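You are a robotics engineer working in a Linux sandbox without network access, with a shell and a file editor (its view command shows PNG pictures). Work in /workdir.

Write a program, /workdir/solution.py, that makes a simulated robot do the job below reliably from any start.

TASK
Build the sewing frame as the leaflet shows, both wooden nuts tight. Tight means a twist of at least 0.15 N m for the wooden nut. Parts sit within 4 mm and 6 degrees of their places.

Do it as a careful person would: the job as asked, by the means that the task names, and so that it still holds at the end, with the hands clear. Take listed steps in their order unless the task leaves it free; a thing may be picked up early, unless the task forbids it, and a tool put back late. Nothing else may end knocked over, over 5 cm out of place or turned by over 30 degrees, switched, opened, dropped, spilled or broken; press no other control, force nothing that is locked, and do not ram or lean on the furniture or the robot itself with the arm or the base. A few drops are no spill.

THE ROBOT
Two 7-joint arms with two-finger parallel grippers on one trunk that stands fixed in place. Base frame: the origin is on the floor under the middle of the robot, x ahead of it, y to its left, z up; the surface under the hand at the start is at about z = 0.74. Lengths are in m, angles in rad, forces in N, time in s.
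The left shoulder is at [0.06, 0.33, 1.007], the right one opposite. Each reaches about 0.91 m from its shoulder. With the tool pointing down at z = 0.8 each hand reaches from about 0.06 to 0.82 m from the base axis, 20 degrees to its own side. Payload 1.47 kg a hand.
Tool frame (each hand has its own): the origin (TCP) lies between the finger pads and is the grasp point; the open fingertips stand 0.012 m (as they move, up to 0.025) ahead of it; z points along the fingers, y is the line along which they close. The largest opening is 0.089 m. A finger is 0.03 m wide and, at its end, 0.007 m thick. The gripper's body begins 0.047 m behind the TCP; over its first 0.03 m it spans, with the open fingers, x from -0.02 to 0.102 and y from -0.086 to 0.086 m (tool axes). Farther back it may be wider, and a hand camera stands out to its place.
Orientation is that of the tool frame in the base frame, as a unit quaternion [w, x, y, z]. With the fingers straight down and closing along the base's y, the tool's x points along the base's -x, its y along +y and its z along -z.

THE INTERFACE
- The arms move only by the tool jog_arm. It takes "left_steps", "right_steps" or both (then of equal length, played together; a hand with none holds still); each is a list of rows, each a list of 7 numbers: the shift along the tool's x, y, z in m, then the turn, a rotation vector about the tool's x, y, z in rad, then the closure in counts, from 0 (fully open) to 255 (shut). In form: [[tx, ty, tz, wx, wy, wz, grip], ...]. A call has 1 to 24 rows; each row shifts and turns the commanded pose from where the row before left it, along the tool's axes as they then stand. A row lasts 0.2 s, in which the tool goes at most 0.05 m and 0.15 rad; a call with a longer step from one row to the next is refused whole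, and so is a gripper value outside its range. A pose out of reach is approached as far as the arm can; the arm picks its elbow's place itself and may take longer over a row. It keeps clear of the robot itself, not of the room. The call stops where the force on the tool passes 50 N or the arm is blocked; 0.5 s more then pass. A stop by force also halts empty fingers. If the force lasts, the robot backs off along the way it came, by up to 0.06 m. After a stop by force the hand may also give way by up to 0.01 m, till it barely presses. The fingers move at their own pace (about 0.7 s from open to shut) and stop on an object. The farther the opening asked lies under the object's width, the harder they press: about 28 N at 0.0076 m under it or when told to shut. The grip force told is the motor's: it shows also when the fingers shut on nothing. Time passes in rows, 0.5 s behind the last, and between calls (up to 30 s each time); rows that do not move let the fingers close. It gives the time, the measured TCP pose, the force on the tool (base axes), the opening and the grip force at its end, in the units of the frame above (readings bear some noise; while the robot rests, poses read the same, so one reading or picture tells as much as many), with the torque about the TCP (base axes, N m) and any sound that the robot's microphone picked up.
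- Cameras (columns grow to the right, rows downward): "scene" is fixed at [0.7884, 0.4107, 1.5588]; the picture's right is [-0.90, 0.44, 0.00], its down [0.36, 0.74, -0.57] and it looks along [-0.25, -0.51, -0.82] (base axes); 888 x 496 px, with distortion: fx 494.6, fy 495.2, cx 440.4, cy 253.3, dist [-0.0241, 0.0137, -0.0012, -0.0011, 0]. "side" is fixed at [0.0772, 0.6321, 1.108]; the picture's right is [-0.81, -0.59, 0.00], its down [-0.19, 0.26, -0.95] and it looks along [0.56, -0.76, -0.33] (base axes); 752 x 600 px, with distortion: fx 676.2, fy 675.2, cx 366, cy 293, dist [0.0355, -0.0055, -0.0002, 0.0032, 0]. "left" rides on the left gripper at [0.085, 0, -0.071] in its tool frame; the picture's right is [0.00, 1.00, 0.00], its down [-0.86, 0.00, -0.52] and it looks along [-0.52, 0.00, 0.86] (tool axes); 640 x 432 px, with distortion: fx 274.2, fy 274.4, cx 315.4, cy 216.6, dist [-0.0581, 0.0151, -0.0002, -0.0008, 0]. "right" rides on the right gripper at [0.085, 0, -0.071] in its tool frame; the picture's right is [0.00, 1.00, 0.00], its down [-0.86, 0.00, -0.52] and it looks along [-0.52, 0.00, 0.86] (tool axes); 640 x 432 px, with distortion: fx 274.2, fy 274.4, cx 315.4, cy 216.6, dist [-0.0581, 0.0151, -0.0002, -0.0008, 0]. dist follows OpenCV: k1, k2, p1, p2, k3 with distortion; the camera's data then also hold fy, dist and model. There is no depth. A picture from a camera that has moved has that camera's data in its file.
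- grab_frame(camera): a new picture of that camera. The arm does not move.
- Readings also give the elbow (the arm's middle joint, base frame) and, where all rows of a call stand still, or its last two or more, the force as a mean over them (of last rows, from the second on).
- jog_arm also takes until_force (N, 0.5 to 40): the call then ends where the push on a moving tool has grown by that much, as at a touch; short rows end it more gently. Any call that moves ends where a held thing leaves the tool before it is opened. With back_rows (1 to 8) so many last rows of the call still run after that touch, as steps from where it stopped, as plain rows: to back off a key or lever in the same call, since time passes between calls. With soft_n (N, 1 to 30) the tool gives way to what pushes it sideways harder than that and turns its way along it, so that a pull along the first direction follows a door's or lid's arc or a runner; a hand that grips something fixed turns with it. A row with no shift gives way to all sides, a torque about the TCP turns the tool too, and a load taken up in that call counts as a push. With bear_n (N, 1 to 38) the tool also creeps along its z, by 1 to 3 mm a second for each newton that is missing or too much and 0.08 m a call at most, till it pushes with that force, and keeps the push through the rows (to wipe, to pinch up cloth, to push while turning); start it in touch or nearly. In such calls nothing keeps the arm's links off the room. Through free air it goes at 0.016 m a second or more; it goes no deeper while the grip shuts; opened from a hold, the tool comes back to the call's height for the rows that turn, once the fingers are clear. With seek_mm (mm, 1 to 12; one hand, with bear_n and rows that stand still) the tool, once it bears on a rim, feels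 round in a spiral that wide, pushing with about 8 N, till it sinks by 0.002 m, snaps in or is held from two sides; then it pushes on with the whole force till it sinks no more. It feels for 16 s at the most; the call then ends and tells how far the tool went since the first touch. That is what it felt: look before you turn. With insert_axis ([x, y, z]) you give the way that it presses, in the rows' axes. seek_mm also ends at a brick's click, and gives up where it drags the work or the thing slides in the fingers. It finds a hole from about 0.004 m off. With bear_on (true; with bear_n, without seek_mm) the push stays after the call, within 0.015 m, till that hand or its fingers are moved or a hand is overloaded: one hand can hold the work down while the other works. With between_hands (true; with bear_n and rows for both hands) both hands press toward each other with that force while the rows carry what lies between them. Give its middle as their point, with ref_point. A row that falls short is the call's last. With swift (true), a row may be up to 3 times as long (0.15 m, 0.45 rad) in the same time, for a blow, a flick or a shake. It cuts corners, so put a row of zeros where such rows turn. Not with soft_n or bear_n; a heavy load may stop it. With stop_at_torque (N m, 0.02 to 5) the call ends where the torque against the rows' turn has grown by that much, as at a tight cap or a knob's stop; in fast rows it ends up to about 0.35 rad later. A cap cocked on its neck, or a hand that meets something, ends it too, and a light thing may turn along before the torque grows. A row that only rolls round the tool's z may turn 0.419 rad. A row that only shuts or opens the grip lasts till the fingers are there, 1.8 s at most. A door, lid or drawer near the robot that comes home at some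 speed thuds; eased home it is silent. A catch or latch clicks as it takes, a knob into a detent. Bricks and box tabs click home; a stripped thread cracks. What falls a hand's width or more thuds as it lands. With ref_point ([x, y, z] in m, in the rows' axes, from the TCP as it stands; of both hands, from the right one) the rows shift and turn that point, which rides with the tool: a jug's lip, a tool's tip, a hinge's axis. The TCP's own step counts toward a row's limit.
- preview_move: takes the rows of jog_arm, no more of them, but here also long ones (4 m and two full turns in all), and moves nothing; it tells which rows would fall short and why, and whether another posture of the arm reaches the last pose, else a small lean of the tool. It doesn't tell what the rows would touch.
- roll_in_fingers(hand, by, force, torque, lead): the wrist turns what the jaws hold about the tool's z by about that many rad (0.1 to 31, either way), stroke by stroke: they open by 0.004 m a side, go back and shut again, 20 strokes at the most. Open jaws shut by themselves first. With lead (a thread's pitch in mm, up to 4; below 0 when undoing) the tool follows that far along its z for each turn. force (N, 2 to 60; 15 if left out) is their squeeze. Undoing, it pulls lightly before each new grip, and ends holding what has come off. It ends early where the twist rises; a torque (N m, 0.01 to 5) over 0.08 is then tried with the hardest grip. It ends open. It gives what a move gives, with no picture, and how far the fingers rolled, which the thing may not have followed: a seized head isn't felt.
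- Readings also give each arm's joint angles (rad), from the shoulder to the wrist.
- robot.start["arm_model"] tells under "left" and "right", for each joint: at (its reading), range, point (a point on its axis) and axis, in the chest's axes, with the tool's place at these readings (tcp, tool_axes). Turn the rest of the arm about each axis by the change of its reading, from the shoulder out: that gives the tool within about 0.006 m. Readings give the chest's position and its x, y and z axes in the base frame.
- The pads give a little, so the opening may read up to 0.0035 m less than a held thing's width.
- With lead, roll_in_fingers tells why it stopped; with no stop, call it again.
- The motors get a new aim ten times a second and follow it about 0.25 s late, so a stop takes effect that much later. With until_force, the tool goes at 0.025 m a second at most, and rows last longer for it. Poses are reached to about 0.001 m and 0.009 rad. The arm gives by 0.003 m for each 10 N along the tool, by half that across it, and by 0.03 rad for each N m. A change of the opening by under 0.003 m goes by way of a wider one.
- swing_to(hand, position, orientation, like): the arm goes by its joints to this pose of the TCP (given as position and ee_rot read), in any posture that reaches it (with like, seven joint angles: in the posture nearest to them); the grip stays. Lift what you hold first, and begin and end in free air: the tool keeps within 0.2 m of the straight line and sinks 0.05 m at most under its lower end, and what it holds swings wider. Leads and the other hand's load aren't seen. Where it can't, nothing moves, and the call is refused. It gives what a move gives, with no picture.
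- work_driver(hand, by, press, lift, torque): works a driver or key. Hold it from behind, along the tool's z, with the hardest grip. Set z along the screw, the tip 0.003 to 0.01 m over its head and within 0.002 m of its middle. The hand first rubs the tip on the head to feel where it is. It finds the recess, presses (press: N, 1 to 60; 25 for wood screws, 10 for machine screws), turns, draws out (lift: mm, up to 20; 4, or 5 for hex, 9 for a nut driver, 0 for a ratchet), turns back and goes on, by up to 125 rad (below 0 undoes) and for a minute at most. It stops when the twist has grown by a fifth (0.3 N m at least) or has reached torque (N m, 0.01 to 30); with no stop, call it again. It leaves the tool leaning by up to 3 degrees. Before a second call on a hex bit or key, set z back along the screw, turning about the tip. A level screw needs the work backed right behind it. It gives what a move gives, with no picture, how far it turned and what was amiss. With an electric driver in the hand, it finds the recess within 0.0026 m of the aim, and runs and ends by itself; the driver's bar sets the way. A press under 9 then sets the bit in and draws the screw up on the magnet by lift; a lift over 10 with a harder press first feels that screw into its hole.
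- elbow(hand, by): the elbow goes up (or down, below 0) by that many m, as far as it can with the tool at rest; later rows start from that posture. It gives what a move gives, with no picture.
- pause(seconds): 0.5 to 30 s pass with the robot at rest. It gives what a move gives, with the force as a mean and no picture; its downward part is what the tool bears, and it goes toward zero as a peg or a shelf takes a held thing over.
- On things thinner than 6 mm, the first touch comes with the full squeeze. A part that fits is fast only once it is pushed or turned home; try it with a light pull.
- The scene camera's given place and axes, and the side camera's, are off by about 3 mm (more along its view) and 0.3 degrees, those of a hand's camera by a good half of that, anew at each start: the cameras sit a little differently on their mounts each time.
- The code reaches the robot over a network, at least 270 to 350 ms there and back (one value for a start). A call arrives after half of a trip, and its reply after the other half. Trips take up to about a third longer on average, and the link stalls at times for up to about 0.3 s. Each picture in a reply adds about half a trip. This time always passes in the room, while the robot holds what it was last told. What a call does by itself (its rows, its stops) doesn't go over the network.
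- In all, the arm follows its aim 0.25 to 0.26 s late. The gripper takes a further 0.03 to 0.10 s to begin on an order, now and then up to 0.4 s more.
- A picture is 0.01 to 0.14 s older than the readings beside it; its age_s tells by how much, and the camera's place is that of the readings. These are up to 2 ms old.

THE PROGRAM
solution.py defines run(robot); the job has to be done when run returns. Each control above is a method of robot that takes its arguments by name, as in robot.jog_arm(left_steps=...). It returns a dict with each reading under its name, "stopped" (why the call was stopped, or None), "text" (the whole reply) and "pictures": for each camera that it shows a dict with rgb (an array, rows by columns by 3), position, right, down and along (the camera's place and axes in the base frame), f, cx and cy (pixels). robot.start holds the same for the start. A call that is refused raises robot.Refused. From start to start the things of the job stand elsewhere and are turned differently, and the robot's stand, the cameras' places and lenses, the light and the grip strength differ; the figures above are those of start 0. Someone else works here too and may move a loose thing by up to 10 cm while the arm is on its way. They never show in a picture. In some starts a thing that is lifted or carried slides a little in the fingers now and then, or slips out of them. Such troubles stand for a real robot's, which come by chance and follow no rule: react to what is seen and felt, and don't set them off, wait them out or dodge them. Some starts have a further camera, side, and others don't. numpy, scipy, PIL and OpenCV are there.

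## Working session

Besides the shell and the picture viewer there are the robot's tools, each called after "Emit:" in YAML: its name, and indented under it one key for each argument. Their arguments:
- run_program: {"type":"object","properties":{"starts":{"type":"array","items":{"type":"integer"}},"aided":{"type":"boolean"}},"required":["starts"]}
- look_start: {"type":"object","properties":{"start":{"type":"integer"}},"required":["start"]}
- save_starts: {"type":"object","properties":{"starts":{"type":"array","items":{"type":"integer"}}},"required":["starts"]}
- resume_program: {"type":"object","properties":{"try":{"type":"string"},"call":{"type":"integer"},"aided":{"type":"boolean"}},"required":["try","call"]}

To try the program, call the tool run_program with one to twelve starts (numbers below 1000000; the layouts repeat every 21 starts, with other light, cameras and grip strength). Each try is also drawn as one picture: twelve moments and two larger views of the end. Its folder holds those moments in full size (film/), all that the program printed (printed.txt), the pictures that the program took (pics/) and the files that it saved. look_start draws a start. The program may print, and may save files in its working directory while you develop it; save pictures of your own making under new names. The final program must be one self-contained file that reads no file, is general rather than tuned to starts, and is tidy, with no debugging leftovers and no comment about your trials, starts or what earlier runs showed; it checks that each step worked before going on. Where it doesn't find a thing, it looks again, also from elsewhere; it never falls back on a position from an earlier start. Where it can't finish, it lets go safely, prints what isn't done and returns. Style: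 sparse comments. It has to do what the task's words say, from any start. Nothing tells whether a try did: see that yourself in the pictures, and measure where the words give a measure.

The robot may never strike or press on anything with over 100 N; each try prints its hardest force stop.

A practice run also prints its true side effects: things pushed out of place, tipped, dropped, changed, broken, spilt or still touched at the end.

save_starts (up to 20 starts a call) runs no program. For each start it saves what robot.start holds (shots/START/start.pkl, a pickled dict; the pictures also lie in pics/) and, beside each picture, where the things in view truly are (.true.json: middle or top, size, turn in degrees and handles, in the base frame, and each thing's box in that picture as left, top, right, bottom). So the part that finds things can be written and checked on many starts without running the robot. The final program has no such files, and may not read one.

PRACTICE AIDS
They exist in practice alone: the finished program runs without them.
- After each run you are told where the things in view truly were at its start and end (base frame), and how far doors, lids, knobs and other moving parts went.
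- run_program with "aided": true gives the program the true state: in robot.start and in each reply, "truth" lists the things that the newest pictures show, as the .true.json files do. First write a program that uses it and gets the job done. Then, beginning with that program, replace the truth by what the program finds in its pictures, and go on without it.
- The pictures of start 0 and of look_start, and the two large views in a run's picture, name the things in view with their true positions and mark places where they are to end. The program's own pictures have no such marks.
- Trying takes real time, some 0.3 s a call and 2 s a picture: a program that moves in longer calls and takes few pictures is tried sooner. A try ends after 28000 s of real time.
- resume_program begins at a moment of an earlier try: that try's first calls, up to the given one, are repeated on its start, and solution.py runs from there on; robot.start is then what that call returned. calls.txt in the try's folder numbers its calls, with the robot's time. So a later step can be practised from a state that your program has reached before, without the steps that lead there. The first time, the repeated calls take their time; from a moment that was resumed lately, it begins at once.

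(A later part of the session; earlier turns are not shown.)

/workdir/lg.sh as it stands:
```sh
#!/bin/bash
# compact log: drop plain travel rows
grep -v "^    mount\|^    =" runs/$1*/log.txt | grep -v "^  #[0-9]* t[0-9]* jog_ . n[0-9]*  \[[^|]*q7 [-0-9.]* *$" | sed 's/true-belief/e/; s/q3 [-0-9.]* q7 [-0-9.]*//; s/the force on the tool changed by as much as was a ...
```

```bash
cd /workdir; cat src/f_hand.py src/g_job.py
```

```text
# ---------------------------------------------------------------- driving a hand

class Trouble(Exception):
    """A step went wrong; the job looks again and retries."""


class Hand:
    FULL_GAP = 0.089

    def __init__(self, robot, name):
        self.robot, self.name = robot, name
        self.side = 1 if name == "left" else -1
        self.arm = Arm(name, robot.start)
        self.home = pose((0.33, self.side * 0.32, 1.11), tool_axes(0))
        self.mount = np.eye(4)
        self.closure, self.load, self.held, self.width = 0, None, None, 0
        self.read(robot.start)
        self.aim = self.T
        self.first_view = self.view(robot.start)
        self.camera = inverse(self.T) @ self.first_view.given
        self.blocks_at_home = self.arm.blocks(self.arm.joints(self.home[None])[0][0], self.home, self.FULL_GAP)

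    def read(self, reply):
        w, x, y, z = reply[f"{self.name}_ee_rot"]
        self.T = pose(reply[f"{self.name}_position"], Rotation.from_quat([x, y, z, w]).as_matrix())
        self.gap = reply[f"{self.name}_gripper_width"]
        self.force = np.array(reply[f"{self.name}_force"])
        self.moment = np.array(reply[f"{self.name}_moment"])
        self.joints = np.array(reply[f"{self.name}_joint angles"])
        self.stopped, self.text = reply.get("stopped"), reply.get("text", "")
        if self.load:
            self.load.T = self.T @ self.held

    def send(self, control, **arguments):
        try:
            self.read(getattr(self.robot, control)(**arguments))
        except self.robot.Refused as refusal:
            raise Trouble(f"{control} was refused ({refusal})") from None

    def view(self, reply):
        return View(reply["pictures"][self.name], self.mount, self.fingers())

    def picture(self):
        view = self.view(self.robot.grab_frame(camera=self.name))
        self.T = view.given @ inverse(self.camera)
        if self.load:
            self.load.T = self.T @ self.held
        return view

    def follow(self, poses, **options):
        """Plays one row for each pose. False if the hand was stopped on the way."""
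        for first in range(0, len(poses), 24):
            rows, start = [], self.aim
            for T in poses[first:first + 24]:
                step, self.aim = inverse(self.aim) @ T, T
                rows.append([*step[:3, 3].tolist(), *rotvec(step[:3, :3]).tolist(), self.closure])
            self.send("jog_arm", **{f"{self.name}_steps": rows}, **options)
            self.reckon(unit(self.aim[:3, 3] - start[:3, 3]) * ("until_force" in options))
            if self.load and self.gap < self.width - 3 * MM:
                raise Trouble(f"the {self.load.kind} slipped out")
            if self.stopped:
                return False
        return True

    def reckon(self, line):
        """Rows add to the commanded pose, which a stop leaves somewhere on the line of the rows."""
        if self.stopped:
            self.aim = shifted(self.aim, line * (line @ (self.T[:3, 3] - self.aim[:3, 3])))
        error = np.r_[self.T[:3, 3] - self.aim[:3, 3], 0.15 * rotvec(self.T[:3, :3] @ self.aim[:3, :3].T)]
        if np.linalg.norm(error) > 5 * MM + 0.3 * MM * np.linalg.norm(self.force):
            self.aim = self.T

    def glide(self, *goals, pace=0.02, **options):
        poses = [self.aim]
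        for goal in goals:
            a = poses[-1]
            twist = np.r_[goal[:3, 3] - a[:3, 3], rotvec(goal[:3, :3] @ a[:3, :3].T)]
            n = 1 + int(max(np.linalg.norm(twist[:3]) / pace, np.linalg.norm(twist[3:]) / 0.12))
            poses += [twisted(a, twist * (k + 1) / n, a[:3, 3]) for k in range(n)]
        return self.follow(poses[1:], **options)

    def want_gap(self, gap):
        self.closure = int(round(255 * np.clip(1 - gap / self.FULL_GAP, 0, 1)))

    def set_gap(self, gap):
        self.want_gap(gap)
        self.follow([self.aim])

    def swing(self, T):
        """Goes by the joints, into the posture that the paths are planned for."""
        x, y, z, w = Rotation.from_matrix(T[:3, :3]).as_quat().tolist()
        like = self.arm.joints(T[None])[0][0].tolist()
        self.send("swing_to", hand=self.name, position=T[:3, 3].tolist(), orientation=[w, x, y, z], like=like)
        self.aim = T
        self.reckon(np.zeros(3))

    def roll(self, by, torque):
        """Turns a nut along its thread. True once the twist has reached that torque."""
        self.send("roll_in_fingers", hand=self.name, by=by, torque=torque, lead=np.copysign(2.0, by).item())
        self.aim = self.T
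        return "rose to the torque" in self.text

    def lower(self, depth, force, pace=0.0015):
        """Straight down until the push has grown by that force. True at a touch."""
        return not self.glide(shifted(self.aim, -Z * depth), pace=pace, until_force=force)

    def feel_in(self):
        """Feels round on a rim for the hole."""
        self.follow([self.aim] * 2, bear_n=10, seek_mm=4, insert_axis=(-self.aim[2, :3]).tolist())
        self.aim = self.T

    def rise(self, height):
        self.glide(shifted(self.aim, Z * height), pace=0.012)

    def hold(self, part, held):
        self.load, self.held, self.width = part, held, self.gap
        part.T = self.T @ held

    def release(self):
        self.load = None
        self.set_gap(opening(self.gap))

    def fingers(self):
        return Part("fingers", self.T, finger_shape(self.gap))

    def balls(self):
        if not self.load:
            return hand_balls(max(self.gap, self.FULL_GAP * (1 - self.closure / 255)))
        slid = self.held @ level(0, 0, -SLIDE)
        return np.vstack([hand_balls(self.gap), part_balls(self.load, self.held), part_balls(self.load, slid)])

    def blocks(self):
        """The room that the arm takes, and with a load also the room that it needs to lower it."""
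        blocks = self.arm.blocks(self.joints, self.T, self.gap)
        return blocks + [(shifted(T, -Z * 0.06), half) for T, half in blocks[-3:] if self.load]

    @property
    def parked(self):
        return np.linalg.norm(self.T[:3, 3] - self.home[:3, 3]) < 0.02


# ---------------------------------------------------------------- the bench: moving about and looking

INVENTORY = {"peg block": 1, "upright block": 1, "crossbar": 1, "upright": 2, "strip": 1, "book": 1, "nut": 2,
             "key": 3, "peg": 3}
CONFIRMED = 0.4


class Bench:
    """Both hands and what is known about the things on the table."""

    def __init__(self, robot):
        self.hands = [Hand(robot, name) for name in HANDS]
        self.parts, self.ghosts = [], []
        self.random = np.random.default_rng(0)
        self.surveyed = False
        self.side_wall = -0.475
        self.ground = None

    def all(self, kind):
        return [part for part in self.parts if part.kind == kind]

    def one(self, kind):
        return self.all(kind)[0]

    def loose(self, kind):
        return [part for part in self.all(kind) if not part.seat]

    def other(self, hand):
        return self.hands[1 - self.hands.index(hand)]

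    def covers(self):
        return self.parts + [hand.fingers() for hand in self.hands if hand.load]

    def blocks(self, hand, skip=None, alone=False):
        room = [block_between((0.15, -1, 0.5), (1.5, 1, TABLE)),
                block_between((-0.5, -1, 0), (1.5, self.side_wall, 1.06)),
                block_between(hand.arm.shoulder - [0.065, 0.065, 0.5], hand.arm.shoulder + [0.065, 0.065, -0.11])]
        if not self.surveyed:
            room.append(block_between((0.2, -1, 0.5), (1.5, 1, 0.995)))
        other = self.other(hand)
        room += other.blocks() if other.load and not alone else other.blocks_at_home
        return room + [block_of(p) for p in self.parts if p is not skip]

    def travel(self, hand, goal):
        other = self.other(hand)
        if goal is not hand.home and not other.load:
            self.park(other)
        blocks = self.blocks(hand, hand.load) + (other.blocks() if goal is hand.home else [])
        path = hand.arm.path(hand.aim, goal, hand.balls(), blocks, self.random)
        if path is None:
            raise Trouble("no free path")
        self.straighten(hand)
        if not hand.follow(path) or np.linalg.norm(hand.T[:3, 3] - goal[:3, 3]) > 0.015:
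            raise Trouble("a move was cut short")
        self.straighten(hand)

    def straighten(self, hand, drift=0.2):
        """The elbow wanders as the tool moves; a swing on the spot brings it back."""
        if abs(hand.joints[2]) >= drift and not hand.load:
            try:
                hand.swing(hand.aim)
            except Trouble:
                pass

    def park(self, hand):
        if not hand.parked:
            self.travel(hand, hand.home)

    def look(self, hands, point, distance, slope, unlike=(), skip=None):
        """A picture of a point from about that distance and slope, from another side than the given views."""
        choices = []
        for hand in hands:
            poses = []
            for turn, lean, far in itertools.product(np.arange(-2, 2.1, 0.4), np.arange(-0.6, 1.1, 0.15), (1, 1.3)):
                T = pose(axes=tool_axes(hand.arm.bearing(point) + turn, lean))
                camera = T @ hand.camera
                poses.append(shifted(T, point - carry(camera, unit(np.array([0, -0.2, 1])) * distance * far)))
            poses = np.array(poses)
            strain, room = hand.arm.judge(poses, hand.balls(), self.blocks(hand, hand.load))
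            eyes = (poses @ hand.camera)[:, :3, 3]
            sight = unit(eyes - point)
            cost = strain + 100 * (room.min(1) < 0.015) + 3 * np.exp(-np.maximum(room.min(1), 0) / 0.02)
            cost += ((np.arcsin(sight[:, 2]) - slope) / 0.25) ** 2 + 3 * np.linalg.norm(eyes - point, axis=1) / distance
            cost += np.linalg.norm(poses[:, :3, 3] - hand.T[:3, 3], axis=1)
            for view in unlike:
                cost += 4 * np.exp(-((sight - unit(view.eye - point)) ** 2).sum(1) / 0.4)
                cost += 1.0 * np.exp(-((poses[:, :3, 1] - view.T[:3, 0]) ** 2).sum(1) / 0.5)
            for cover in self.covers():
                if cover is not skip:
                    cost += 6 * cover.hides(point, eyes, 0.008) * (cover.distance(point) > 0.008)
            choices += [(c, hand, T) for c, T in zip(cost, poses) if c < 100]
        for _, hand, T in sorted(choices, key=lambda choice: choice[0])[:3]:
            try:
                self.travel(hand, T)
            except Trouble:
                continue
            return hand.picture()
        return None

    def sweep(self, spots, distance, slope):
        """Pictures of spots around the bed, each by the hand on its side."""
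        views, middle = [], self.one("bed").middle
        for hand in self.hands:
            for dx, dy in spots:
                point = np.r_[middle[:2] + [dx, hand.side * dy], TABLE]
                views += filter(None, [self.look([hand], point, distance, slope, views[-1:])])
        return views

    def overview(self):
        return self.sweep(((-0.13, 0.15), (0.0, 0.03), (0.14, 0.16)), 0.39, 1.35)

    def find_bed(self, views):
        everywhere = np.array([[0.2, -0.35], [0.95, 0.3]])
        for spot in ((0.55, 0.05), (0.4, -0.1), (0.7, -0.1), None):
            for hand in self.hands:
                found = find("bed", 1, [v for v in views if v.mount is hand.mount], [], everywhere, [(False, TABLE)])
                if found and found[0].merit > SURE:
                    return found[0]
            if spot:
                views += filter(None, [self.look([hand], np.r_[spot, TABLE], 0.42, 1.3) for hand in self.hands])
        raise Trouble("the bed wasn't found")

    def survey(self):
        views = [hand.first_view for hand in self.hands]
        self.parts = [self.find_bed(views)]
        bed = self.one("bed")
        views += self.overview()
        calibrate([bed], views, self.parts)
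        self.parts.append(find_leaflet(views, self.parts, bed))
        for kind in INVENTORY:
            self.gather(kind, views)
            if kind == "crossbar":
                calibrate([p for p in self.parts if p.kind != "leaflet" and lean_of(p.T) < 0.1], views, self.parts)
        self.ground = np.array([p.middle[:2] for p in self.parts if p.kind != "leaflet"])
        self.side_wall = min(self.side_wall, self.ground[:, 1].min() - 0.125)
        self.surveyed = True

    def gather(self, kind, views):
        rests = [(False, TABLE + 0.018)] * (kind == "key") + [(False, TABLE)]
        rests += [(True, TABLE + h) for h in (0.003, 0.03, 0.016)] * (kind in LYING)
        rests += [(False, TABLE + 0.03)] * (kind in RECIPES)
        missing = INVENTORY[kind] - len(self.all(kind))
        area = self.one("bed").middle[:2] + np.array([[-0.28, -0.39], [0.28, 0.42]])
        if missing > 0:
            ghosts = [ghost for ghost in self.ghosts if ghost.kind == kind]
            self.parts += [part for part in find(kind, missing, views, self.parts, area, rests)
                           if part.merit > SURE or not overlaps(part, ghosts)]

    def lose(self, part):
        """Forgets a part that a close look didn't find."""
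        self.parts.remove(part)
        self.ghosts.append(part)
        raise Trouble(f"the {part.kind} isn't where it was")

    def resurvey(self):
        """Checks every loose thing against new pictures and searches for those that are gone."""
        views = self.overview()
        bed = self.one("bed")
        if not self.track(bed, views, on_table(0.004, 0.02)):
            self.move(bed, self.find_bed(views).T)
        for part in [p for p in self.parts if p.kind in INVENTORY and not p.seat]:
            if likeness(part, views, self.parts)[1] > 0.7:
                if part.merit < SURE or not self.track(part, views, on_table(0.003, 0.02), widen=(1,)):
                    self.parts.remove(part)
        for kind in INVENTORY:
            self.gather(kind, views)

    def search(self, kind):
        """Looks closer and from other sides for a loose part."""
        views = []
        for spots, slope in ((((-0.1, 0.06), (-0.1, 0.24), (0.1, 0.24), (0.12, 0.04)), 1.2),
                             (((0.0, 0.0), (0.0, 0.15), (-0.18, 0.12), (0.18, 0.14)), 0.8)):
            views += self.sweep(spots, 0.28, slope)
            self.parts = [p for p in self.parts if p.kind != kind or p.seat or p.merit > SURE]
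            self.gather(kind, views)
            if any(part.merit > SURE for part in self.loose(kind)):
                return

    def move(self, part, T):
        """Sets a part's pose; what is built on the bed goes along with it."""
        for rider in self.parts:
            if part.kind == "bed" and rider.seat:
                rider.T = T @ inverse(part.T) @ rider.T
        part.T = T

    def track(self, part, views, freedom, pivot=None, widen=(1, 3, 6)):
        """Refits a part, ever more widely, till the pictures confirm it. False, and no change, if they don't."""
        for scale in widen:
            trial, covers = Part(part.kind, part.T), [c for c in self.covers() if c is not part]
            if fit(trial, views, covers, freedom * scale, pivot) > CONFIRMED and likeness(trial, views, covers)[0] > LIKELY:
                self.move(part, trial.T)
                return True
        return False

    def turn_tenon(self, upright, views):
        """Finds how an upright is turned about its own axis."""
        covers, trials = [c for c in self.covers() if c is not upright], []
        for turn in AROUND[:6]:
            trial = Part("tenon", upright.T @ level(0, 0, 0, turn))
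            x, y, z = trial.T[:3, :3].T
            fit(trial, views, covers, moves([(x, 2 * MM), (y, 2 * MM)], [(z, 0.14)]))
            tally = np.array([0.0, 10.0])
            for view in views:
                edges = Edges(view, trial, covers, 3)
                offset, worth = edges.nearest(1.5)
                weight = edges.weight * ((edges.points - trial.T[:3, 3]) @ z < 21.5 * MM)
                tally += weight @ (worth * np.exp(-(offset / 0.8) ** 2)), weight.sum()
            trials.append((tally[0] / tally[1], yaw_of(inverse(upright.T) @ trial.T)))
        merit, turn = max(trials)
        if merit > 0.3:
            upright.T = upright.T @ level(0, 0, 0, wrap(turn, np.pi / 2))

    def study(self, part):
        """Close looks at a part that lies over, or whose turn only shows from the side."""
        lying, views = lean_of(part.T) > 0.5, []
        point = part.middle if lying else carry(part.T, Z * 0.01)
        for slope in (1.2, 0.8, 0.8) if lying else (0.7,):
            views += filter(None, [self.look(self.hands, point, 0.2, slope, views, part)])
        settle(part, views, self.parts, 0.008)
        if likeness(part, views, self.parts)[0] < LIKELY:
            self.lose(part)
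        if part.kind == "upright":
            self.turn_tenon(part, views)
```

```bash
cd /workdir; cat src/h_build.py src/z_dev.py; cat dev.py
```

```text
# ---------------------------------------------------------------- the job

class Job(Bench):
    MAX_STEPS = 36
    TORQUE = 0.28

    def seats(self, kind):
        """The empty seats for a kind of part, by number."""
        recipe, taken = RECIPES[kind], [part.seat for part in self.all(kind)]
        return {k: self.one(recipe.base).T @ pose(np.array(at) * MM) for k, at in enumerate(recipe.seats, 1)
                if k not in taken}

    def missing(self, kind):
        return INVENTORY[kind] - len(self.all(kind)) + len(self.loose(kind))

    def plans(self, part, seats, lean, skip=None):
        each = [plan_move(hand, part, seats, self.blocks(hand, skip or part, True), lean) for hand in self.hands]
        return [min(filter(None, pair), key=lambda plan: plan.cost, default=None) for pair in zip(*each)]

    def choose(self, kind):
        loose, seats = self.loose(kind), self.seats(kind)
        table = [self.plans(part, list(seats.values()), RECIPES[kind].lean) for part in loose]
        costs = np.array([[plan.cost if plan else 15 for plan in row] for row in table])
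        rows, columns = optimize.linear_sum_assignment(costs)
        k = costs[rows, columns].argmin()
        return loose[rows[k]], list(seats)[columns[k]]

    def free_spots(self, part):
        """Poses on the bare table, amid the places where things stood, the roomiest first."""
        hull = cv2.convexHull(np.float32(self.ground * 1000))
        low, high = self.ground.min(0), self.ground.max(0)
        points = [p for p in np.mgrid[low[0]:high[0]:0.02, low[1]:high[1]:0.02].reshape(2, -1).T
                  if cv2.pointPolygonTest(hull, (1000 * p).tolist(), True) > 10]
        spots = [level(*p, TABLE, yaw_of(self.one("bed").T)) for p in points]
        balls = np.array([part_balls(part, T) for T in spots])
        room = clearance(balls[..., :3], balls[0, :, 3], [block_of(p) for p in self.parts if p is not part]).min(1)
        chosen = []
        for k in np.argsort(-room):
            if room[k] > 0.008 and all(np.linalg.norm(spots[k] - T) > 0.06 for T in chosen):
                chosen.append(spots[k])
        return chosen[:10]

    def relay(self, part, seat):
        """Stands a part where it can be taken with a better grip."""
        spots, options = self.free_spots(part), []
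        for first in filter(None, self.plans(part, spots, np.pi / 2)):
            second = self.plans(Part(part.kind, first.seat), [seat], RECIPES[part.kind].lean, part)[0]
            options.append((first.cost + (second.cost if second else 40), first))
        if not options:
            raise Trouble(f"no hand can take the {part.kind}")
        plan = min(options, key=lambda option: option[0])[1]
        self.take(plan)
        self.set_down(plan.hand, plan.seat)

    def reach(self, plan):
        """Puts the open fingers around a part."""
        hand, part, grip = plan.hand, plan.part, plan.grip
        hand.want_gap(opening(grip.width))
        self.travel(hand, shifted(part.T @ grip.T, Z * RISE))
        self.straighten(hand, 0)
        spins = part.kind in ("peg", "upright") and lean_of(part.T) < 0.5
        if not self.track(part, [hand.picture()], on_table(0.006, 0 if spins else 0.08), widen=(1, 2)):
            self.lose(part)
        hand.glide(shifted(part.T @ grip.T, Z * 0.035))
        if hand.lower(0.035, 5, 0.003):
            raise Trouble(f"something is in the way of the {part.kind}")

    def take(self, plan):
        hand, part, grip = plan.hand, plan.part, plan.grip
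        self.reach(plan)
        hand.set_gap(0)
        if abs(hand.gap - grip.width) > 3 * MM:
            raise Trouble(f"the fingers missed the {part.kind}")
        held = inverse(hand.T) @ part.T
        centre = carry(held, Z * RECIPES[part.kind].pinch * MM)
        turn = np.cross(held[:3, :3] @ grip.T[:3, 1], Y)
        hand.hold(part, twisted(held, np.r_[-centre[1] * Y, turn], centre))
        hand.rise(RISE)

    def side_view(self, hand, base, own):
        """The other hand's picture of a load, shifted to agree with what is known of the base."""
        other, part = self.other(hand), hand.load
        view = self.look([other], carry(part.T, Z * 0.005), 0.22, 0.5, [own], part) if other.parked else other.picture()
        if view and base:
            twin, covers = Part(base.kind, base.T), [c for c in self.covers() if c is not base]
            if fit(twin, [view], covers, moves([(axis, 2.5 * MM) for axis in view.T[:3, :2].T])) > CONFIRMED:
                view.given = base.T @ inverse(twin.T) @ view.given
        return view

    def sight(self, hand, base, helped):
        """Measures the base, and how the load sits in the fingers."""
        part, views = hand.load, [hand.picture()]
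        if base and not self.track(base, views, on_table(0.004, 0.02)):
            raise Trouble(f"the {base.kind} isn't where it was")
        if helped:
            views += filter(None, [self.side_view(hand, base, views[0])])
        x, y = hand.T[:3, 0], hand.T[:3, 1]
        freedom = np.vstack([moves([(Z, SLIDE)], [(y, 0.05)]), moves([(y, 1.5 * MM)])])
        if len(views) > 1:
            freedom = np.vstack([freedom, moves([(unit(np.cross(y, Z)), 1.5 * MM)], [(x, 0.01)])])
        elif part.kind == "upright":
            freedom = freedom[::2]
        self.track(part, views, freedom, carry(part.T, Z * RECIPES[part.kind].pinch * MM), (1, 2.5))
        if part.kind == "upright" and len(views) > 1:
            self.turn_tenon(part, views[1:])
        hand.held = inverse(hand.T) @ part.T
        return views[0]

    def set_down(self, hand, spot):
        part = hand.load
        self.travel(hand, shifted(spot @ inverse(hand.held), Z * 0.034))
        self.sight(hand, None, part.kind in ("upright", "peg", "key"))
        hand.glide(shifted(spot @ inverse(hand.held), Z * 0.01))
        hand.lower(0.03, 3)
        hand.release()
        part.T = level(*part.T[:2, 3], TABLE, yaw_of(part.T))
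        hand.rise(RISE)

    def put(self, plan):
        hand, part, recipe = plan.hand, plan.part, RECIPES[plan.part.kind]
        base, depth = self.one(recipe.base), recipe.depth * MM
        place = inverse(base.T) @ plan.seat
        self.travel(hand, shifted(plan.seat @ inverse(hand.held), Z * (depth + 0.034)))
        for attempt in range(5):
            helped = part.kind == "upright" or attempt > 0
            view = self.sight(hand, base, helped)
            seat = min((base.T @ place @ level(0, 0, 0, a) for a in recipe.turns),
                       key=lambda T: abs(yaw_of(inverse(T) @ part.T)))
            if part.kind == "nut":
                stud = Part("stud", seat)
                fit(stud, [view], self.covers(), on_table(MM))
                seat = stud.T
            hand.glide(shifted(seat @ inverse(hand.held), Z * (depth + 0.012)))
            if self.insert(hand, base, seat[2, 3], helped):
                break
            hand.rise(seat[2, 3] + depth + 0.034 - part.T[2, 3])
        else:
            raise Trouble(f"the {part.kind} won't go in")
        if part.kind == "nut":
            self.screw(hand, part, seat)
        else:
            hand.release()
            part.T = base.T @ inverse(base.T) @ seat
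        hand.rise(RISE)
        watchers = [h for h in self.hands if not h.parked]
        if not self.inspect(part, [h.picture() for h in watchers]):
            self.lose(part)

    def insert(self, hand, base, floor, helped):
        """Lowers the load into its hole, or onto its stud. False if it stays on the rim."""
        part = hand.load
        rim = floor + (RECIPES[part.kind].depth - 4) * MM
        hand.lower(part.T[2, 3] - floor + 0.008, 5)
        self.sight(hand, base, helped)
        if part.T[2, 3] > rim:
            hand.feel_in()
            self.sight(hand, base, helped)
        if part.T[2, 3] > rim:
            return False
        if part.kind != "nut":
            hand.lower(part.T[2, 3] - floor + 0.008, 10)
        return True

    def screw(self, hand, nut, seat):
        """Runs a nut down its stud, from between the fingers, and tightens it."""
        hand.load, grip = None, inverse(nut.T) @ hand.T
        for _ in range(6):
            tight = hand.roll(13, self.TORQUE)
            view = hand.picture()
            if not self.find_on_stud(nut, view):
                self.lose(nut)
            if tight and nut.T[2, 3] < seat[2, 3] + 3 * MM:
                nut.T = level(*seat[:3, 3], yaw_of(nut.T))
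                return
            if tight:
                hand.roll(-3, self.TORQUE)
            hand.glide(pose(np.r_[nut.T[:2, 3], nut.T[2, 3] + grip[2, 3] + MM], hand.aim[:3, :3]))
        raise Trouble("a nut won't tighten")

    def find_on_stud(self, nut, view):
        trials, covers = [], [c for c in self.parts if c is not nut]
        for turn in AROUND[:3]:
            trials.append(Part("nut", nut.T @ level(0, 0, 0, turn)))
            freedom = moves([(Z, 0.008), (view.T[:3, 0], 0.003)], [(Z, 0.14)])
            fit(trials[-1], [view], covers, np.vstack([freedom, moves([(unit(np.cross(view.T[:3, 0], Z)), 0.002)])]))
            trials[-1].merit = likeness(trials[-1], [view], covers)[0]
        best = max(trials, key=lambda trial: trial.merit)
        if best.merit > LIKELY:
            nut.T = best.T
        return best.merit > LIKELY

    def inspect(self, part, views):
        """Whether a part sits at its believed pose, at the right height."""
        trial, covers = Part(part.kind, part.T), [c for c in self.covers() if c is not part]
        fit(trial, views, covers, moves([(Z, 0.006), (views[0].T[:3, 0], 1.5 * MM)]))
        return likeness(trial, views, covers)[0] > LIKELY and trial.T[2, 3] - part.T[2, 3] < 3.5 * MM

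    def fit_next(self, kind):
        if not any(part.merit > SURE for part in self.loose(kind)):
            self.search(kind)
        if not self.loose(kind):
            raise Trouble(f"a {kind} wasn't found")
        part, number = self.choose(kind)
        if kind == "upright" or lean_of(part.T) > 0.5:
            self.study(part)
        seat = self.seats(kind)[number]
        plan = self.plans(part, [seat], RECIPES[kind].lean)[0]
        if plan is None:
            self.relay(part, seat)
        else:
            self.take(plan)
            self.put(plan)
            part.seat = number

    def let_go(self, hand):
        """Frees a hand after trouble and lifts it clear."""
        part = hand.load
        if part and hand.gap > hand.width - 3 * MM:
            for spot in self.free_spots(part)[:4]:
                try:
                    return self.set_down(hand, spot)
                except Trouble:
                    if hand.gap < hand.width - 3 * MM:
                        break
            else:
                hand.lower(0.25, 4, 0.005)
        if part:
            self.parts.remove(part)
        if hand.closure == 255:
            hand.release()
        if hand.T[2, 3] < 1.0:
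            hand.rise(RISE)

    def build(self):
        for hand in self.hands:
            hand.swing(shifted(hand.home, Z * 0.015))
        self.survey()
        upset = False
        for _ in range(self.MAX_STEPS):
            try:
                if upset:
                    self.resurvey()
                    upset = False
                kind = next((kind for kind in RECIPES if self.missing(kind)), None)
                if kind is None:
                    break
                self.fit_next(kind)
            except Trouble as trouble:
                print(f"Retrying: {trouble}.")
                upset = True
                for hand in sorted(self.hands, key=lambda hand: hand.load is not None):
                    self.let_go(hand)
        for hand in self.hands:
            self.park(hand)


def run(robot):
    Job(robot).build()


# ================================================================ development logging
import sys, pickle, time, traceback, functools
_NAMES={'frame bed':'bed','gate strip':'strip','sewing key':'key','cord peg':'peg','wooden nut':'nut','miniature book':'book','frame leaflet':'leaflet'}
_LOG=open('log.txt','w'); _EV=[]; _S={'job':None,'n':0,'truth':[],'pics':0,'t':0}
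np.set_printoptions(suppress=True,linewidth=200)
def _p(*a): print(*a,file=_LOG,flush=True)
def _mm(v): return '['+' '.join('%.1f'%(x*1000) for x in v)+']'
def _vs(part):
    c=[t for t in _S['truth'] if _NAMES.get(t['name'],t['name'])==part.kind and 'centre' in t]
    if not c: return ''
    t=min(c,key=lambda t:np.linalg.norm(np.array(t['centre'])-part.middle))
    per={'nut':45,'upright':90,'peg':1}.get(part.kind,180)
    return '%s true-belief %s yaw %.1f tilt %s/%.1f'%(part.kind,_mm(np.array(t['centre'])-part.middle),wrap(t['yaw']-np.degrees(yaw_of(part.T)),per),t['tilt'],np.degrees(lean_of(part.T)))
class _Proxy:
    def __init__(s,r): s.r=r; s.start=r.start; s.Refused=r.Refused; s.keys=set(r.start)
    def __getattr__(s,name):
        def f(**k):
            _S['n']+=1
            try: r=getattr(s.r,name)(**k)
            except s.r.Refused as e: _p('  #%d %s REFUSED %s'%(_S['n'],name,e)); _S['n']-=1; raise
            if r.get('truth'): _S['truth']=r['truth']
            job=_S['job']
            if name=='grab_frame':
                _S['pics']+=1; _p('  #%d pic%d %s'%(_S['n'],_S['pics'],k['camera'])); return r
            h=k.get('hand') or ('left' if 'left_steps' in k else 'right' if 'right_steps' in k else None)
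            if h is None or h+'_position' not in r: _p('  #%d %s'%(_S['n'],name)); return r
            opt={a:b for a,b in k.items() if not a.endswith('_steps') and a not in('hand','like','orientation','position')}
            extra=[l for l in r['text'].split('\n') if l and not l.startswith(('t:','left','right','chest','truth')) and len(l)<400]
            extra=[l[:260] for l in extra if not l.startswith((' ','{','[','stops so far'))][:4]
            _p('  #%d t%.0f %s %s n%d %s %s F%s M%s w%.1f q3 %.2f q7 %.1f %s'%(_S['n'],r['t'],name[:4],h[0],len(k.get(h+'_steps',[])),opt or '',_mm(r[h+'_position']),r[h+'_force'],r[h+'_moment'],r[h+'_gripper_width']*1000,r[h+'_joint angles'][2],r[h+'_joint angles'][6],' | '.join(extra)))
            return r
        return f
def _snap(tag):
    job=_S['job']
    _EV.append(dict(tag=tag,pics=_S['pics'],n=_S['n'],truth=_S['truth'],parts=[(p.kind,p.T.copy(),p.seat) for p in job.parts],
        side_wall=job.side_wall,hands={h.name:dict(aim=h.aim,closure=h.closure,camera=h.camera,T=h.T,gap=h.gap,mount=h.mount.copy(),held=h.held,load=job.parts.index(h.load) if h.load in job.parts else None) for h in job.hands}))
def _wrap(cls,name):
    g=getattr(cls,name)
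    def f(self,*a,**k):
        part=next((x.part if isinstance(x,Plan) else x.load if isinstance(x,Hand) else x for x in a if isinstance(x,(Plan,Part,Hand))),None)
        plan=next((x for x in a if isinstance(x,Plan)),None)
        _p('>',name,part.kind+_mm(part.middle) if part else [x for x in a if isinstance(x,str)] or '','%s cost %.1f lean %.0f w %.0f'%(plan.hand.name,plan.cost,np.degrees(np.arcsin(plan.grip.T[2,0])),plan.grip.width*1000) if plan else '')
        try: r=g(self,*a,**k)
        except Trouble as e: _p('< TROUBLE',name,e,_vs(part) if part else ''); _snap(name+'!'); raise
        _p('<',name,_vs(part) if part else '',r if isinstance(r,(bool,float,str,np.bool_)) else ''); _snap(name)
        if name in('survey','resurvey','search'):
            for p in self.parts: _p('    =',p.kind,_mm(p.middle),'%.2f'%p.merit,'done'*bool(p.seat),_vs(p)[len(p.kind):])
            for h in self.hands: _p('    mount',_mm(h.mount[:3,3]),_mm(rotvec(h.mount[:3,:3])))
        return r
    setattr(cls,name,f)
for _n in ('survey','study','take','put','insert','relay','resurvey','search','screw','verify','let_go','set_down','inspect'):
    if hasattr(Job,_n): _wrap(Job,_n)
_fit=fit
def fit(part,views,*a,**k):
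    T=part.T.copy(); m=part.middle; r=_fit(part,views,*a,**k)
    if sys._getframe(1).f_code.co_name in('track','inspect','side_view','put','find_on_stud') and sys._getframe(2).f_code.co_name!='resurvey': _p('    fit %.2f l%.2f v%d moved %s %s %s'%(r,likeness(part,views,a[0])[0],len(views),_mm(part.middle-m),np.degrees(rotvec(part.T[:3,:3]@T[:3,:3].T)).round(1),_vs(part))); _snap('fit')
    return r
_pic=Hand.picture
def _picture(self):
    v=_pic(self); _snap('pic '+self.name)
    if self.load: _p('    held',_vs(self.load))
    return v
Hand.picture=_picture
_init=Job.__init__
def _ini(self,robot): _init(self,robot); _S['job']=self
Job.__init__=_ini
_run=run
def run(robot):
    t=time.process_time()
    pickle.dump({k:v for k,v in robot.start.items() if k not in('pictures','text')},open('start.pkl','wb'))
    try:
        _run(_Proxy(robot))
    except Exception: _p(traceback.format_exc()); print(traceback.format_exc()[-600:])
    finally: _verdict(); pickle.dump(_EV,open('trace.pkl','wb')); _p('cpu',time.process_time()-t,'pics',_S['pics'])


def _verdict():
    try:
        job=_S['job']; truth=[]
        for cam in ('scene','left','right'):
            truth+=[t for t in job.hands[0].robot.r.grab_frame(camera=cam).get('truth') or [] if 'size' in t]
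        for e in _EV[::-1][:12]: truth+=[t for t in e['truth'] if t['name'] in('sewing key','gate strip') and t['centre'][2]<0.7745 and t['centre'][2]>0.765]
        if not truth: return
        b=[t for t in truth if t['name']=='frame bed'][0]; B=level(*b['centre'][:2],TABLE,np.radians(b['yaw'])); out=[]
        bed=job.one('bed').T
        if np.linalg.norm(bed[:2,3]-B[:2,3])<0.002 and abs(wrap(yaw_of(bed)-yaw_of(B)))<0.012: B=level(*B[:3,3],yaw_of(bed))
        for k,r in RECIPES.items():
            for at in r.seats:
                p=carry(B,(np.array(at)+([0,-22,150] if r.base=='crossbar' else 0))*MM+SHAPES[k].middle)
                c=[t for t in truth if _NAMES.get(t['name'],t['name'])==k]
                t=min(c,key=lambda t:np.linalg.norm(t['centre']-p)) if c else None
                out.append((k,1000*np.linalg.norm(t['centre']-p),t['tilt']) if t else (k,999,0))
        bad=[o for o in out if o[1]>3.5 or 5<o[2]<175 or (o[2]>5 and o[0] in('key','peg','upright'))]
        s='VERDICT %s worst %.1f %s'%('BAD' if bad else 'ok',max(o[1] for o in out),[(k,round(d),t) for k,d,t in bad]); print(s); _p(s)
    except Exception: _p(traceback.format_exc())
import glob, pickle, os, json
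for f in sorted(glob.glob('/workdir/src/[a-y]_*.py')): exec(compile(open(f).read(), f, 'exec'))
NAMES={'frame bed':'bed','gate strip':'strip','sewing key':'key','cord peg':'peg','wooden nut':'nut','miniature book':'book','frame leaflet':'leaflet'}
def true_parts(truth):
    out=[]
    for t in truth:
        k=NAMES.get(t['name'],t['name'])
        if k not in SHAPES: continue
        R=rotation(Z*np.radians(t['yaw']))
        p=Part(k,pose(np.array(t['centre'])-R@SHAPES[k].middle,R)); p.tilt=t['tilt']; out.append(p)
    return out
def merge_truth(log):
    out=[]
    for e in log:
        for t in e['truth'] or []:
            if 'size' in t and not any(o['name']==t['name'] and np.linalg.norm(np.subtract(o['centre'],t['centre']))<0.005 for o in out): out.append(t)
    return out
def q2R(q): return Rotation.from_quat([q[1],q[2],q[3],q[0]]).as_matrix()
def log_views(log,mounts=None):
    mounts=mounts or {h:np.eye(4) for h in('left','right','scene','side')}
    V=[]
    for e in log:
        h=e['hand']; f=None
        if h in HANDS: f=Part('fingers',pose(e['last'][h+'_position'],q2R(e['last'][h+'_ee_rot'])),finger_shape(e['last'][h+'_gripper_width']))
        v=View(e['pic'],mounts[h],f); v.tag=e['tag']; v.hand=h; V.append(v)
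    return V,mounts
def draw(view,parts,covers=None,s=2,crop=None):
    im=cv2.resize(view.rgb[:,:,::-1].astype(np.uint8),None,fx=s,fy=s,interpolation=cv2.INTER_CUBIC)
    for p in parts:
        e=Edges(view,p,covers if covers is not None else parts,1)
        for u,o in zip(e.pixels,e.outline):
            cv2.circle(im,tuple(np.rint((u+0.5)*s-0.5).astype(int)),1,(255,0,0) if o else (0,200,0),-1)
    if crop is not None:
        c=np.rint(view.project(crop[0])*s).astype(int); r=crop[1]
        im=cv2.copyMakeBorder(im,r,r,r,r,0); c=np.clip(c,0,[im.shape[1]-2*r,im.shape[0]-2*r]); im=im[c[1]:c[1]+2*r,c[0]:c[0]+2*r]
    return im
def tile(L,n):
    L=list(L)
    while len(L)%n: L.append(np.zeros_like(L[0]))
    return np.vstack([np.hstack(L[i:i+n]) for i in range(0,len(L),n)])
SURVEYS=sorted(glob.glob('/workdir/runs/00[67]_*/log.pkl'))
np.set_printoptions(suppress=True,linewidth=160)
class Run:
    def __init__(s,d):
        s.d=d=glob.glob(f'/workdir/runs/{d}*')[0]
        s.ev=pickle.load(open(d+'/trace.pkl','rb'))
        s.files=[f for f in sorted(glob.glob(d+'/pics/*.png'),key=lambda f:int(os.path.basename(f).split('_')[0])) if not os.path.basename(f).startswith('000') and ('left' in f or 'right' in f)]
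        s.pics=[e for e in s.ev if e['tag'].startswith('pic')]
    def parts(s,e): 
        P=[Part(k,T.copy()) for k,T,_ in e['parts']]
        for p,(_,_,d) in zip(P,e['parts']): p.seat=d
        return P
    def last(s,n): return [e for e in s.ev if e['pics']==n][-1]
    def get(s,n,mount=None):
        e=[e for e in s.pics if e['pics']==n][0]; h=e['tag'][4:]; f=s.files[n-1]; assert h in f
        j=json.load(open(f[:-4]+'.json')); j['rgb']=cv2.imread(f)[:,:,::-1]
        H=e['hands'][h]
        if mount is None: mount=s.ev[-1]['hands'][h]['mount'] if n<7 else H['mount']
        v=View(j,mount,Part('fingers',H['T'],finger_shape(H['gap']))); v.hand=h; v.H=H; v.e=e
        P=s.parts(e); v.load=P[H['load']] if H['load'] is not None else None
        return v,P
```

```bash
cd /workdir; ./lg.sh 014_start7 260 | head -70
```

```text
  #1 t4 swin l n0  [329.5 319.9 1124.6] F[0.6, -0.3, -0.1] M[-0.03, -0.02, 0.03] w88.7  
  #2 t8 swin r n0  [329.6 -320.1 1124.7] F[-0.2, -0.4, -0.7] M[0.05, 0.03, -0.01] w89.1  
> survey  
  #4 t14 swin l n0  [577.1 100.3 1064.0] F[-0.3, 0.3, -0.3] M[0.02, 0.01, 0.02] w88.7  
  #5 pic1 left
  #7 t20 swin l n0  [330.3 320.3 1110.0] F[0.0, -1.1, -0.1] M[0.03, 0.01, -0.02] w88.7  
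  #9 pic2 right
  #12 t33 swin l n0  [504.6 74.1 1039.2] F[-0.4, -0.8, 0.0] M[0.05, 0.0, -0.01] w88.7  
  #13 pic3 left
  #15 pic4 left
  #17 t43 swin l n0  [705.8 225.8 1123.9] F[0.3, 0.3, 0.5] M[0.05, -0.01, -0.01] w88.7  
  #18 pic5 left
  #21 t53 swin r n0  [420.5 -362.0 1123.8] F[-0.2, 0.6, -0.5] M[0.0, -0.04, 0.0] w89.1  
  #22 pic6 right
  #24 t59 swin r n0  [634.9 -106.2 1039.4] F[0.7, -0.2, 0.0] M[-0.03, 0.01, 0.02] w89.1  
  #25 pic7 right
  #27 pic8 right
< survey  
> take strip[421.2 5.8 751.0] left cost 0.7 lean 0 w 14
  #29 t100 swin r n0  [330.2 -320.4 1109.9] F[-0.2, -0.1, -0.2] M[0.0, -0.01, 0.0] w89.1  
  #31 t105 swin l n0  [421.0 5.9 829.1] F[-0.8, -0.5, -0.4] M[0.02, -0.01, -0.03] w27.9  
  #32 t106 swin l n0  [421.1 6.0 829.0] F[0.5, -0.3, -0.7] M[-0.01, -0.03, 0.01] w27.9  
  #33 pic9 left
    fit 0.99 l1.00 v1 moved [-0.2 -0.1 0.0] [ 0.   0.  -0.1] strip e [0.0 -0.7 0.0] yaw -0.3 tilt 0/0.0
  #35 t111 jog_ l n12 {'until_force': 5} [420.4 6.2 778.4] F[0.6, 0.8, -0.4] M[-0.02, 0.02, 0.01] w27.9  
< take strip e [0.3 -0.8 -0.5] yaw -0.2 tilt 0/0.2 
> put strip[420.7 5.8 800.5] left cost 0.7 lean 0 w 14
  #39 pic10 left
    held strip e [0.5 -0.3 -0.3] yaw 0.4 tilt 0/0.1
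    fit 0.99 l0.97 v1 moved [0.1 -0.6 0.0] [ 0.  0. -0.] bed e [0.7 0.0 0.0] yaw 0.4 tilt 0/0.0
    fit 0.98 l0.97 v1 moved [0.2 0.0 -0.1] [ 0.1 -0.   0. ] strip e [0.3 -0.3 -0.2] yaw 0.4 tilt 0/0.2
OFFSET [-1.9 -2.3 0.0]
> insert strip[587.2 -78.7 794.1] 
  #42 t123 jog_ l n23 {'until_force': 5} [587.2 -79.3 809.3] F[0.3, 0.0, 2.0] M[0.03, -0.05, -0.02] w14.0  stopped in row 13 (left hand): touch
  #43 pic11 left
    held strip e [-0.0 -0.4 0.2] yaw -0.5 tilt 0/0.2
    fit 0.95 l0.93 v1 moved [-0.1 0.1 0.0] [0. 0. 0.] bed e [0.8 -0.1 0.0] yaw 0.4 tilt 0/0.0
    fit 0.94 l0.90 v1 moved [0.2 -0.2 2.7] [-2.   0.1 -0. ] strip e [-0.2 -0.2 -2.5] yaw -0.5 tilt 0/2.0
  #44 t128 jog_ l n2 {'bear_n': 10, 'seek_mm': 4, 'insert_axis': [-0.0010827707188890627, 3.7933554648014866e-19, 0.9999994138036133]} [589.0 -78.6 802.9] F[1.3, -0.5, 0.1] M[0.01, -0.01, 0.0] w14.0  the left tool went since the first touch: [0.0017, 0.0008, -
  #45 pic12 left
    held strip e [-0.1 -0.2 -1.8] yaw 0.3 tilt 4/3.4
    fit 0.96 l0.88 v1 moved [0.0 -0.1 0.0] [0.  0.  0.1] bed e [0.7 -0.0 0.0] yaw 0.3 tilt 0/0.0
    fit 0.97 l0.94 v1 moved [-0.3 -0.1 -1.6] [-1.1  0.  -0. ] strip e [0.2 -0.1 -0.2] yaw 0.4 tilt 4/4.5
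  #46 t130 jog_ l n10 {'until_force': 10} [589.2 -78.6 803.0] F[0.8, 0.4, 1.0] M[-0.06, -0.02, 0.0] w14.0  stopped in row 6 (left hand): touch
< insert strip e [-0.5 -0.0 -0.2] yaw 0.5 tilt 4/4.5 True
  #49 pic13 left
> inspect strip[589.3 -76.9 769.0] 
    fit 0.21 l0.88 v1 moved [0.1 -0.0 4.3] [0. 0. 0.] strip e [-0.5 -3.1 1.7] yaw 0.4 tilt 4/0.0
< inspect strip e [-0.3 -3.1 6.0] yaw 0.4 tilt 4/0.0 False
< TROUBLE put the strip isn't where it was strip e [-0.3 -3.1 6.0] yaw 0.4 tilt 4/0.0
> let_go  
< let_go  
> let_go  
< let_go  
> resurvey  
  #52 pic14 left
  #54 pic15 left
  #56 pic16 left
  #59 t160 swin r n0  [399.6 -302.1 1011.0] F[0.0, 0.2, -0.6] M[-0.01, -0.02, -0.03] w89.1  
  #60 pic17 right
  #62 t165 swin r n0  [633.6 -105.2 1039.5] F[-0.6, 1.2, -0.8] M[0.0, 0.01, -0.02] w89.1  
  #63 pic18 right
  #65 pic19 right
< resurvey  
> study strip[586.0 -79.7 775.2] 
  #67 pic20 right
  #70 t189 swin r n0  [587.8 -115.4 888.9] F[0.1, 0.1, -0.7] M[0.0, 0.0, 0.0] w89.1  
  #71 pic21 right
  #73 pic22 right
< TROUBLE study the strip isn't where it was strip e [4.7 -0.2 -15.2] yaw 0.2 tilt 4/90.1
```

```bash
cd /workdir; ./lg.sh 014_start14 260 | head -70; tail -20 solution.py
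```

```text
  #1 t4 swin l n0  [329.6 320.0 1124.7] F[1.0, -0.1, -0.5] M[0.01, 0.01, -0.04] w89.0  
  #2 t8 swin r n0  [329.8 -319.7 1125.4] F[1.0, -0.4, -0.2] M[0.02, 0.01, 0.0] w89.0  
> survey  
  #4 t14 swin l n0  [528.2 139.7 1039.2] F[-0.2, -0.1, -0.3] M[0.0, 0.01, -0.01] w89.0  
  #5 pic1 left
  #7 t20 swin l n0  [657.8 16.7 1039.3] F[0.0, -0.1, 0.4] M[0.0, 0.0, 0.01] w89.0  
  #8 pic2 left
  #10 pic3 left
  #13 t33 swin r n0  [410.5 -268.4 1124.5] F[0.5, -0.2, 0.4] M[0.01, 0.04, -0.01] w89.0  
  #14 pic4 right
  #16 t39 swin r n0  [658.3 -40.9 1039.9] F[-0.7, -0.2, 0.2] M[-0.02, 0.0, -0.03] w89.0  
  #17 pic5 right
  #19 pic6 right
< survey  
> take strip[476.0 -43.3 751.0] right cost 1.0 lean 0 w 14
  #21 t61 swin r n0  [476.1 -43.2 828.5] F[-0.1, 0.4, -0.7] M[0.01, -0.01, -0.01] w27.7  
  #22 t62 swin r n0  [476.0 -43.2 828.3] F[-0.4, 0.2, -0.4] M[0.01, 0.01, -0.07] w27.7  
  #23 pic7 right
    fit 0.99 l1.00 v1 moved [1.0 -0.1 0.0] [ 0.  0. -0.] strip e [-1.0 0.4 0.0] yaw 0.4 tilt 0/0.0
  #25 t67 jog_ r n12 {'until_force': 5} [475.8 -43.0 778.8] F[0.1, -0.1, 0.1] M[-0.02, 0.0, -0.02] w27.7  
< take strip e [-0.6 0.7 0.2] yaw -0.5 tilt 0/0.2 
> put strip[476.6 -44.7 800.8] right cost 1.0 lean 0 w 14
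  #29 pic8 right
    held strip e [0.4 -0.1 0.5] yaw -0.0 tilt 0/0.1
    fit 0.94 l0.95 v1 moved [0.9 0.1 0.0] [ 0.   0.  -0.1] bed e [-1.0 0.1 0.0] yaw 0.3 tilt 0/0.0
    fit 0.98 l0.90 v1 moved [1.4 0.0 1.2] [0.2 0.  0. ] strip e [-1.0 -0.2 -0.7] yaw -0.0 tilt 0/0.3
OFFSET [-1.9 -2.3 0.0]
> insert strip[610.0 -14.4 793.8] 
  #32 t78 jog_ r n22 {'until_force': 5} [609.5 -11.6 806.0] F[3.9, 0.6, -2.5] M[0.08, -0.16, 0.0] w13.8  stopped in row 13 (right hand): touch
  #33 pic9 right
    held strip e [-0.7 -0.4 -1.3] yaw 0.1 tilt 0/0.5
    fit 0.96 l0.96 v1 moved [0.0 -0.2 0.0] [0. 0. 0.] bed e [-1.0 0.3 0.0] yaw 0.2 tilt 0/0.0
    fit 0.95 l0.90 v1 moved [-0.1 0.0 0.4] [ 0.3 -0.   0. ] strip e [-0.6 -0.4 -1.7] yaw 0.1 tilt 0/0.7
  #34 t97 jog_ r n2 {'bear_n': 10, 'seek_mm': 4, 'insert_axis': [0.004378072686658362, -5.1012719326940386e-09, 0.9999904161938505]} [604.7 -25.3 795.3] F[2.1, -0.8, 9.1] M[0.19, -0.02, 0.18] w13.8  the right tool went since the first touch: [-0.0048, -0.0135,
  #35 pic10 right
    held strip e [-0.6 -0.2 0.3] yaw 0.3 tilt 0/0.9
    fit 0.01 l0.71 v1 moved [-5.2 0.5 0.0] [ 0.   0.  -0.3] bed e [-0.8 -13.1 0.0] yaw 0.5 tilt 0/0.0
    fit 0.03 l0.73 v1 moved [-5.3 -1.5 0.0] [ 0.   0.  -0.3] bed e [-0.8 -11.2 0.0] yaw 0.5 tilt 0/0.0
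    fit 0.46 l0.64 v1 moved [-5.1 14.6 0.0] [ 0.   0.  -0.3] bed e [-0.9 -27.3 0.0] yaw 0.5 tilt 0/0.0
    fit 0.98 l0.94 v1 moved [-0.2 -0.1 0.9] [-0.6  0.  -0. ] strip e [-0.4 -0.1 -0.6] yaw 0.3 tilt 0/0.5
  #36 t99 jog_ r n6 {'until_force': 10} [604.5 -25.2 795.4] F[0.1, -0.6, 1.0] M[0.0, -0.02, 0.0] w13.8  stopped in row 5 (right hand): touch
< insert strip e [-0.8 0.7 -0.8] yaw 0.4 tilt 0/0.4 True
  #39 pic11 right
> inspect strip[611.0 -10.9 769.0] 
    fit 0.08 l0.24 v1 moved [-1.4 0.0 3.3] [0. 0. 0.] strip e [-4.6 -14.1 -3.3] yaw 0.3 tilt 0/0.0
< inspect strip e [-6.0 -14.1 0.0] yaw 0.3 tilt 0/0.0 False
< TROUBLE put the strip isn't where it was strip e [-6.0 -14.1 0.0] yaw 0.3 tilt 0/0.0
> let_go  
< let_go  
> let_go  
< let_go  
> resurvey  
  #43 pic12 left
  #45 t118 swin l n0  [653.4 33.1 1039.3] F[-0.9, -1.1, 0.2] M[0.03, -0.01, 0.0] w89.0  
  #46 pic13 left
  #48 t123 swin l n0  [704.2 306.1 988.2] F[-0.5, -0.8, 0.1] M[-0.01, -0.01, 0.05] w89.0  
  #49 pic14 left
  #52 t134 swin r n0  [471.7 -264.6 1011.0] F[0.1, -0.3, -0.9] M[-0.02, -0.01, 0.01] w28.1  
  #53 pic15 right
  #55 t140 swin r n0  [653.7 -27.1 1040.8] F[0.2, -0.6, 0.5] M[0.01, -0.01, 0.01] w28.1  
  #56 pic16 right
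  #58 t146 swin r n0  [704.6 -299.7 988.9] F[0.0, -0.6, -0.1] M[-0.01, 0.01, 0.0] w28.1  
  #59 pic17 right
< resurvey  
> study strip[600.6 -24.5 774.1] 
  #61 pic18 right
  #64 t167 swin r n0  [603.8 -59.6 887.4] F[-0.6, 0.3, 0.1] M[0.02, -0.03, -0.01] w28.1  
  #65 pic19 right
  #68 t179 swin r n0  [558.2 5.7 880.8] F[0.0, -0.3, -0.5] M[0.01, -0.02, 0.02] w28.1  
  #69 pic20 right
        for e in _EV[::-1][:12]: truth+=[t for t in e['truth'] if t['name'] in('sewing key','gate strip') and t['centre'][2]<0.7745 and t['centre'][2]>0.765]
        if not truth: return
        b=[t for t in truth if t['name']=='frame bed'][0]; B=level(*b['centre'][:2],TABLE,np.radians(b['yaw'])); out=[]
        bed=job.one('bed').T
        if np.linalg.norm(bed[:2,3]-B[:2,3])<0.002 and abs(wrap(yaw_of(bed)-yaw_of(B)))<0.012: B=level(*B[:3,3],yaw_of(bed))
        for k,r in RECIPES.items():
            for at in r.seats:
                p=carry(B,(np.array(at)+([0,-22,150] if r.base=='crossbar' else 0))*MM+SHAPES[k].middle)
                c=[t for t in truth if _NAMES.get(t['name'],t['name'])==k]
                t=min(c,key=lambda t:np.linalg.norm(t['centre']-p)) if c else None
                out.append((k,1000*np.linalg.norm(t['centre']-p),t['tilt']) if t else (k,999,0))
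        bad=[o for o in out if o[1]>3.5 or 5<o[2]<175 or (o[2]>5 and o[0] in('key','peg','upright'))]
        s='VERDICT %s worst %.1f %s'%('BAD' if bad else 'ok',max(o[1] for o in out),[(k,round(d),t) for k,d,t in bad]); print(s); _p(s)
    except Exception: _p(traceback.format_exc())
_ins=Job.insert
def _insert(self,hand,base,floor,helped):
    if not getattr(hand.load,'tested',0):
        hand.load.tested=1; a=self.random.uniform(0,6.3); d=np.array([np.cos(a),np.sin(a),0])*0.003; _p('OFFSET',_mm(d)); hand.glide(shifted(hand.aim,d))
    return _ins(self,hand,base,floor,helped)
Job.insert=_insert
```

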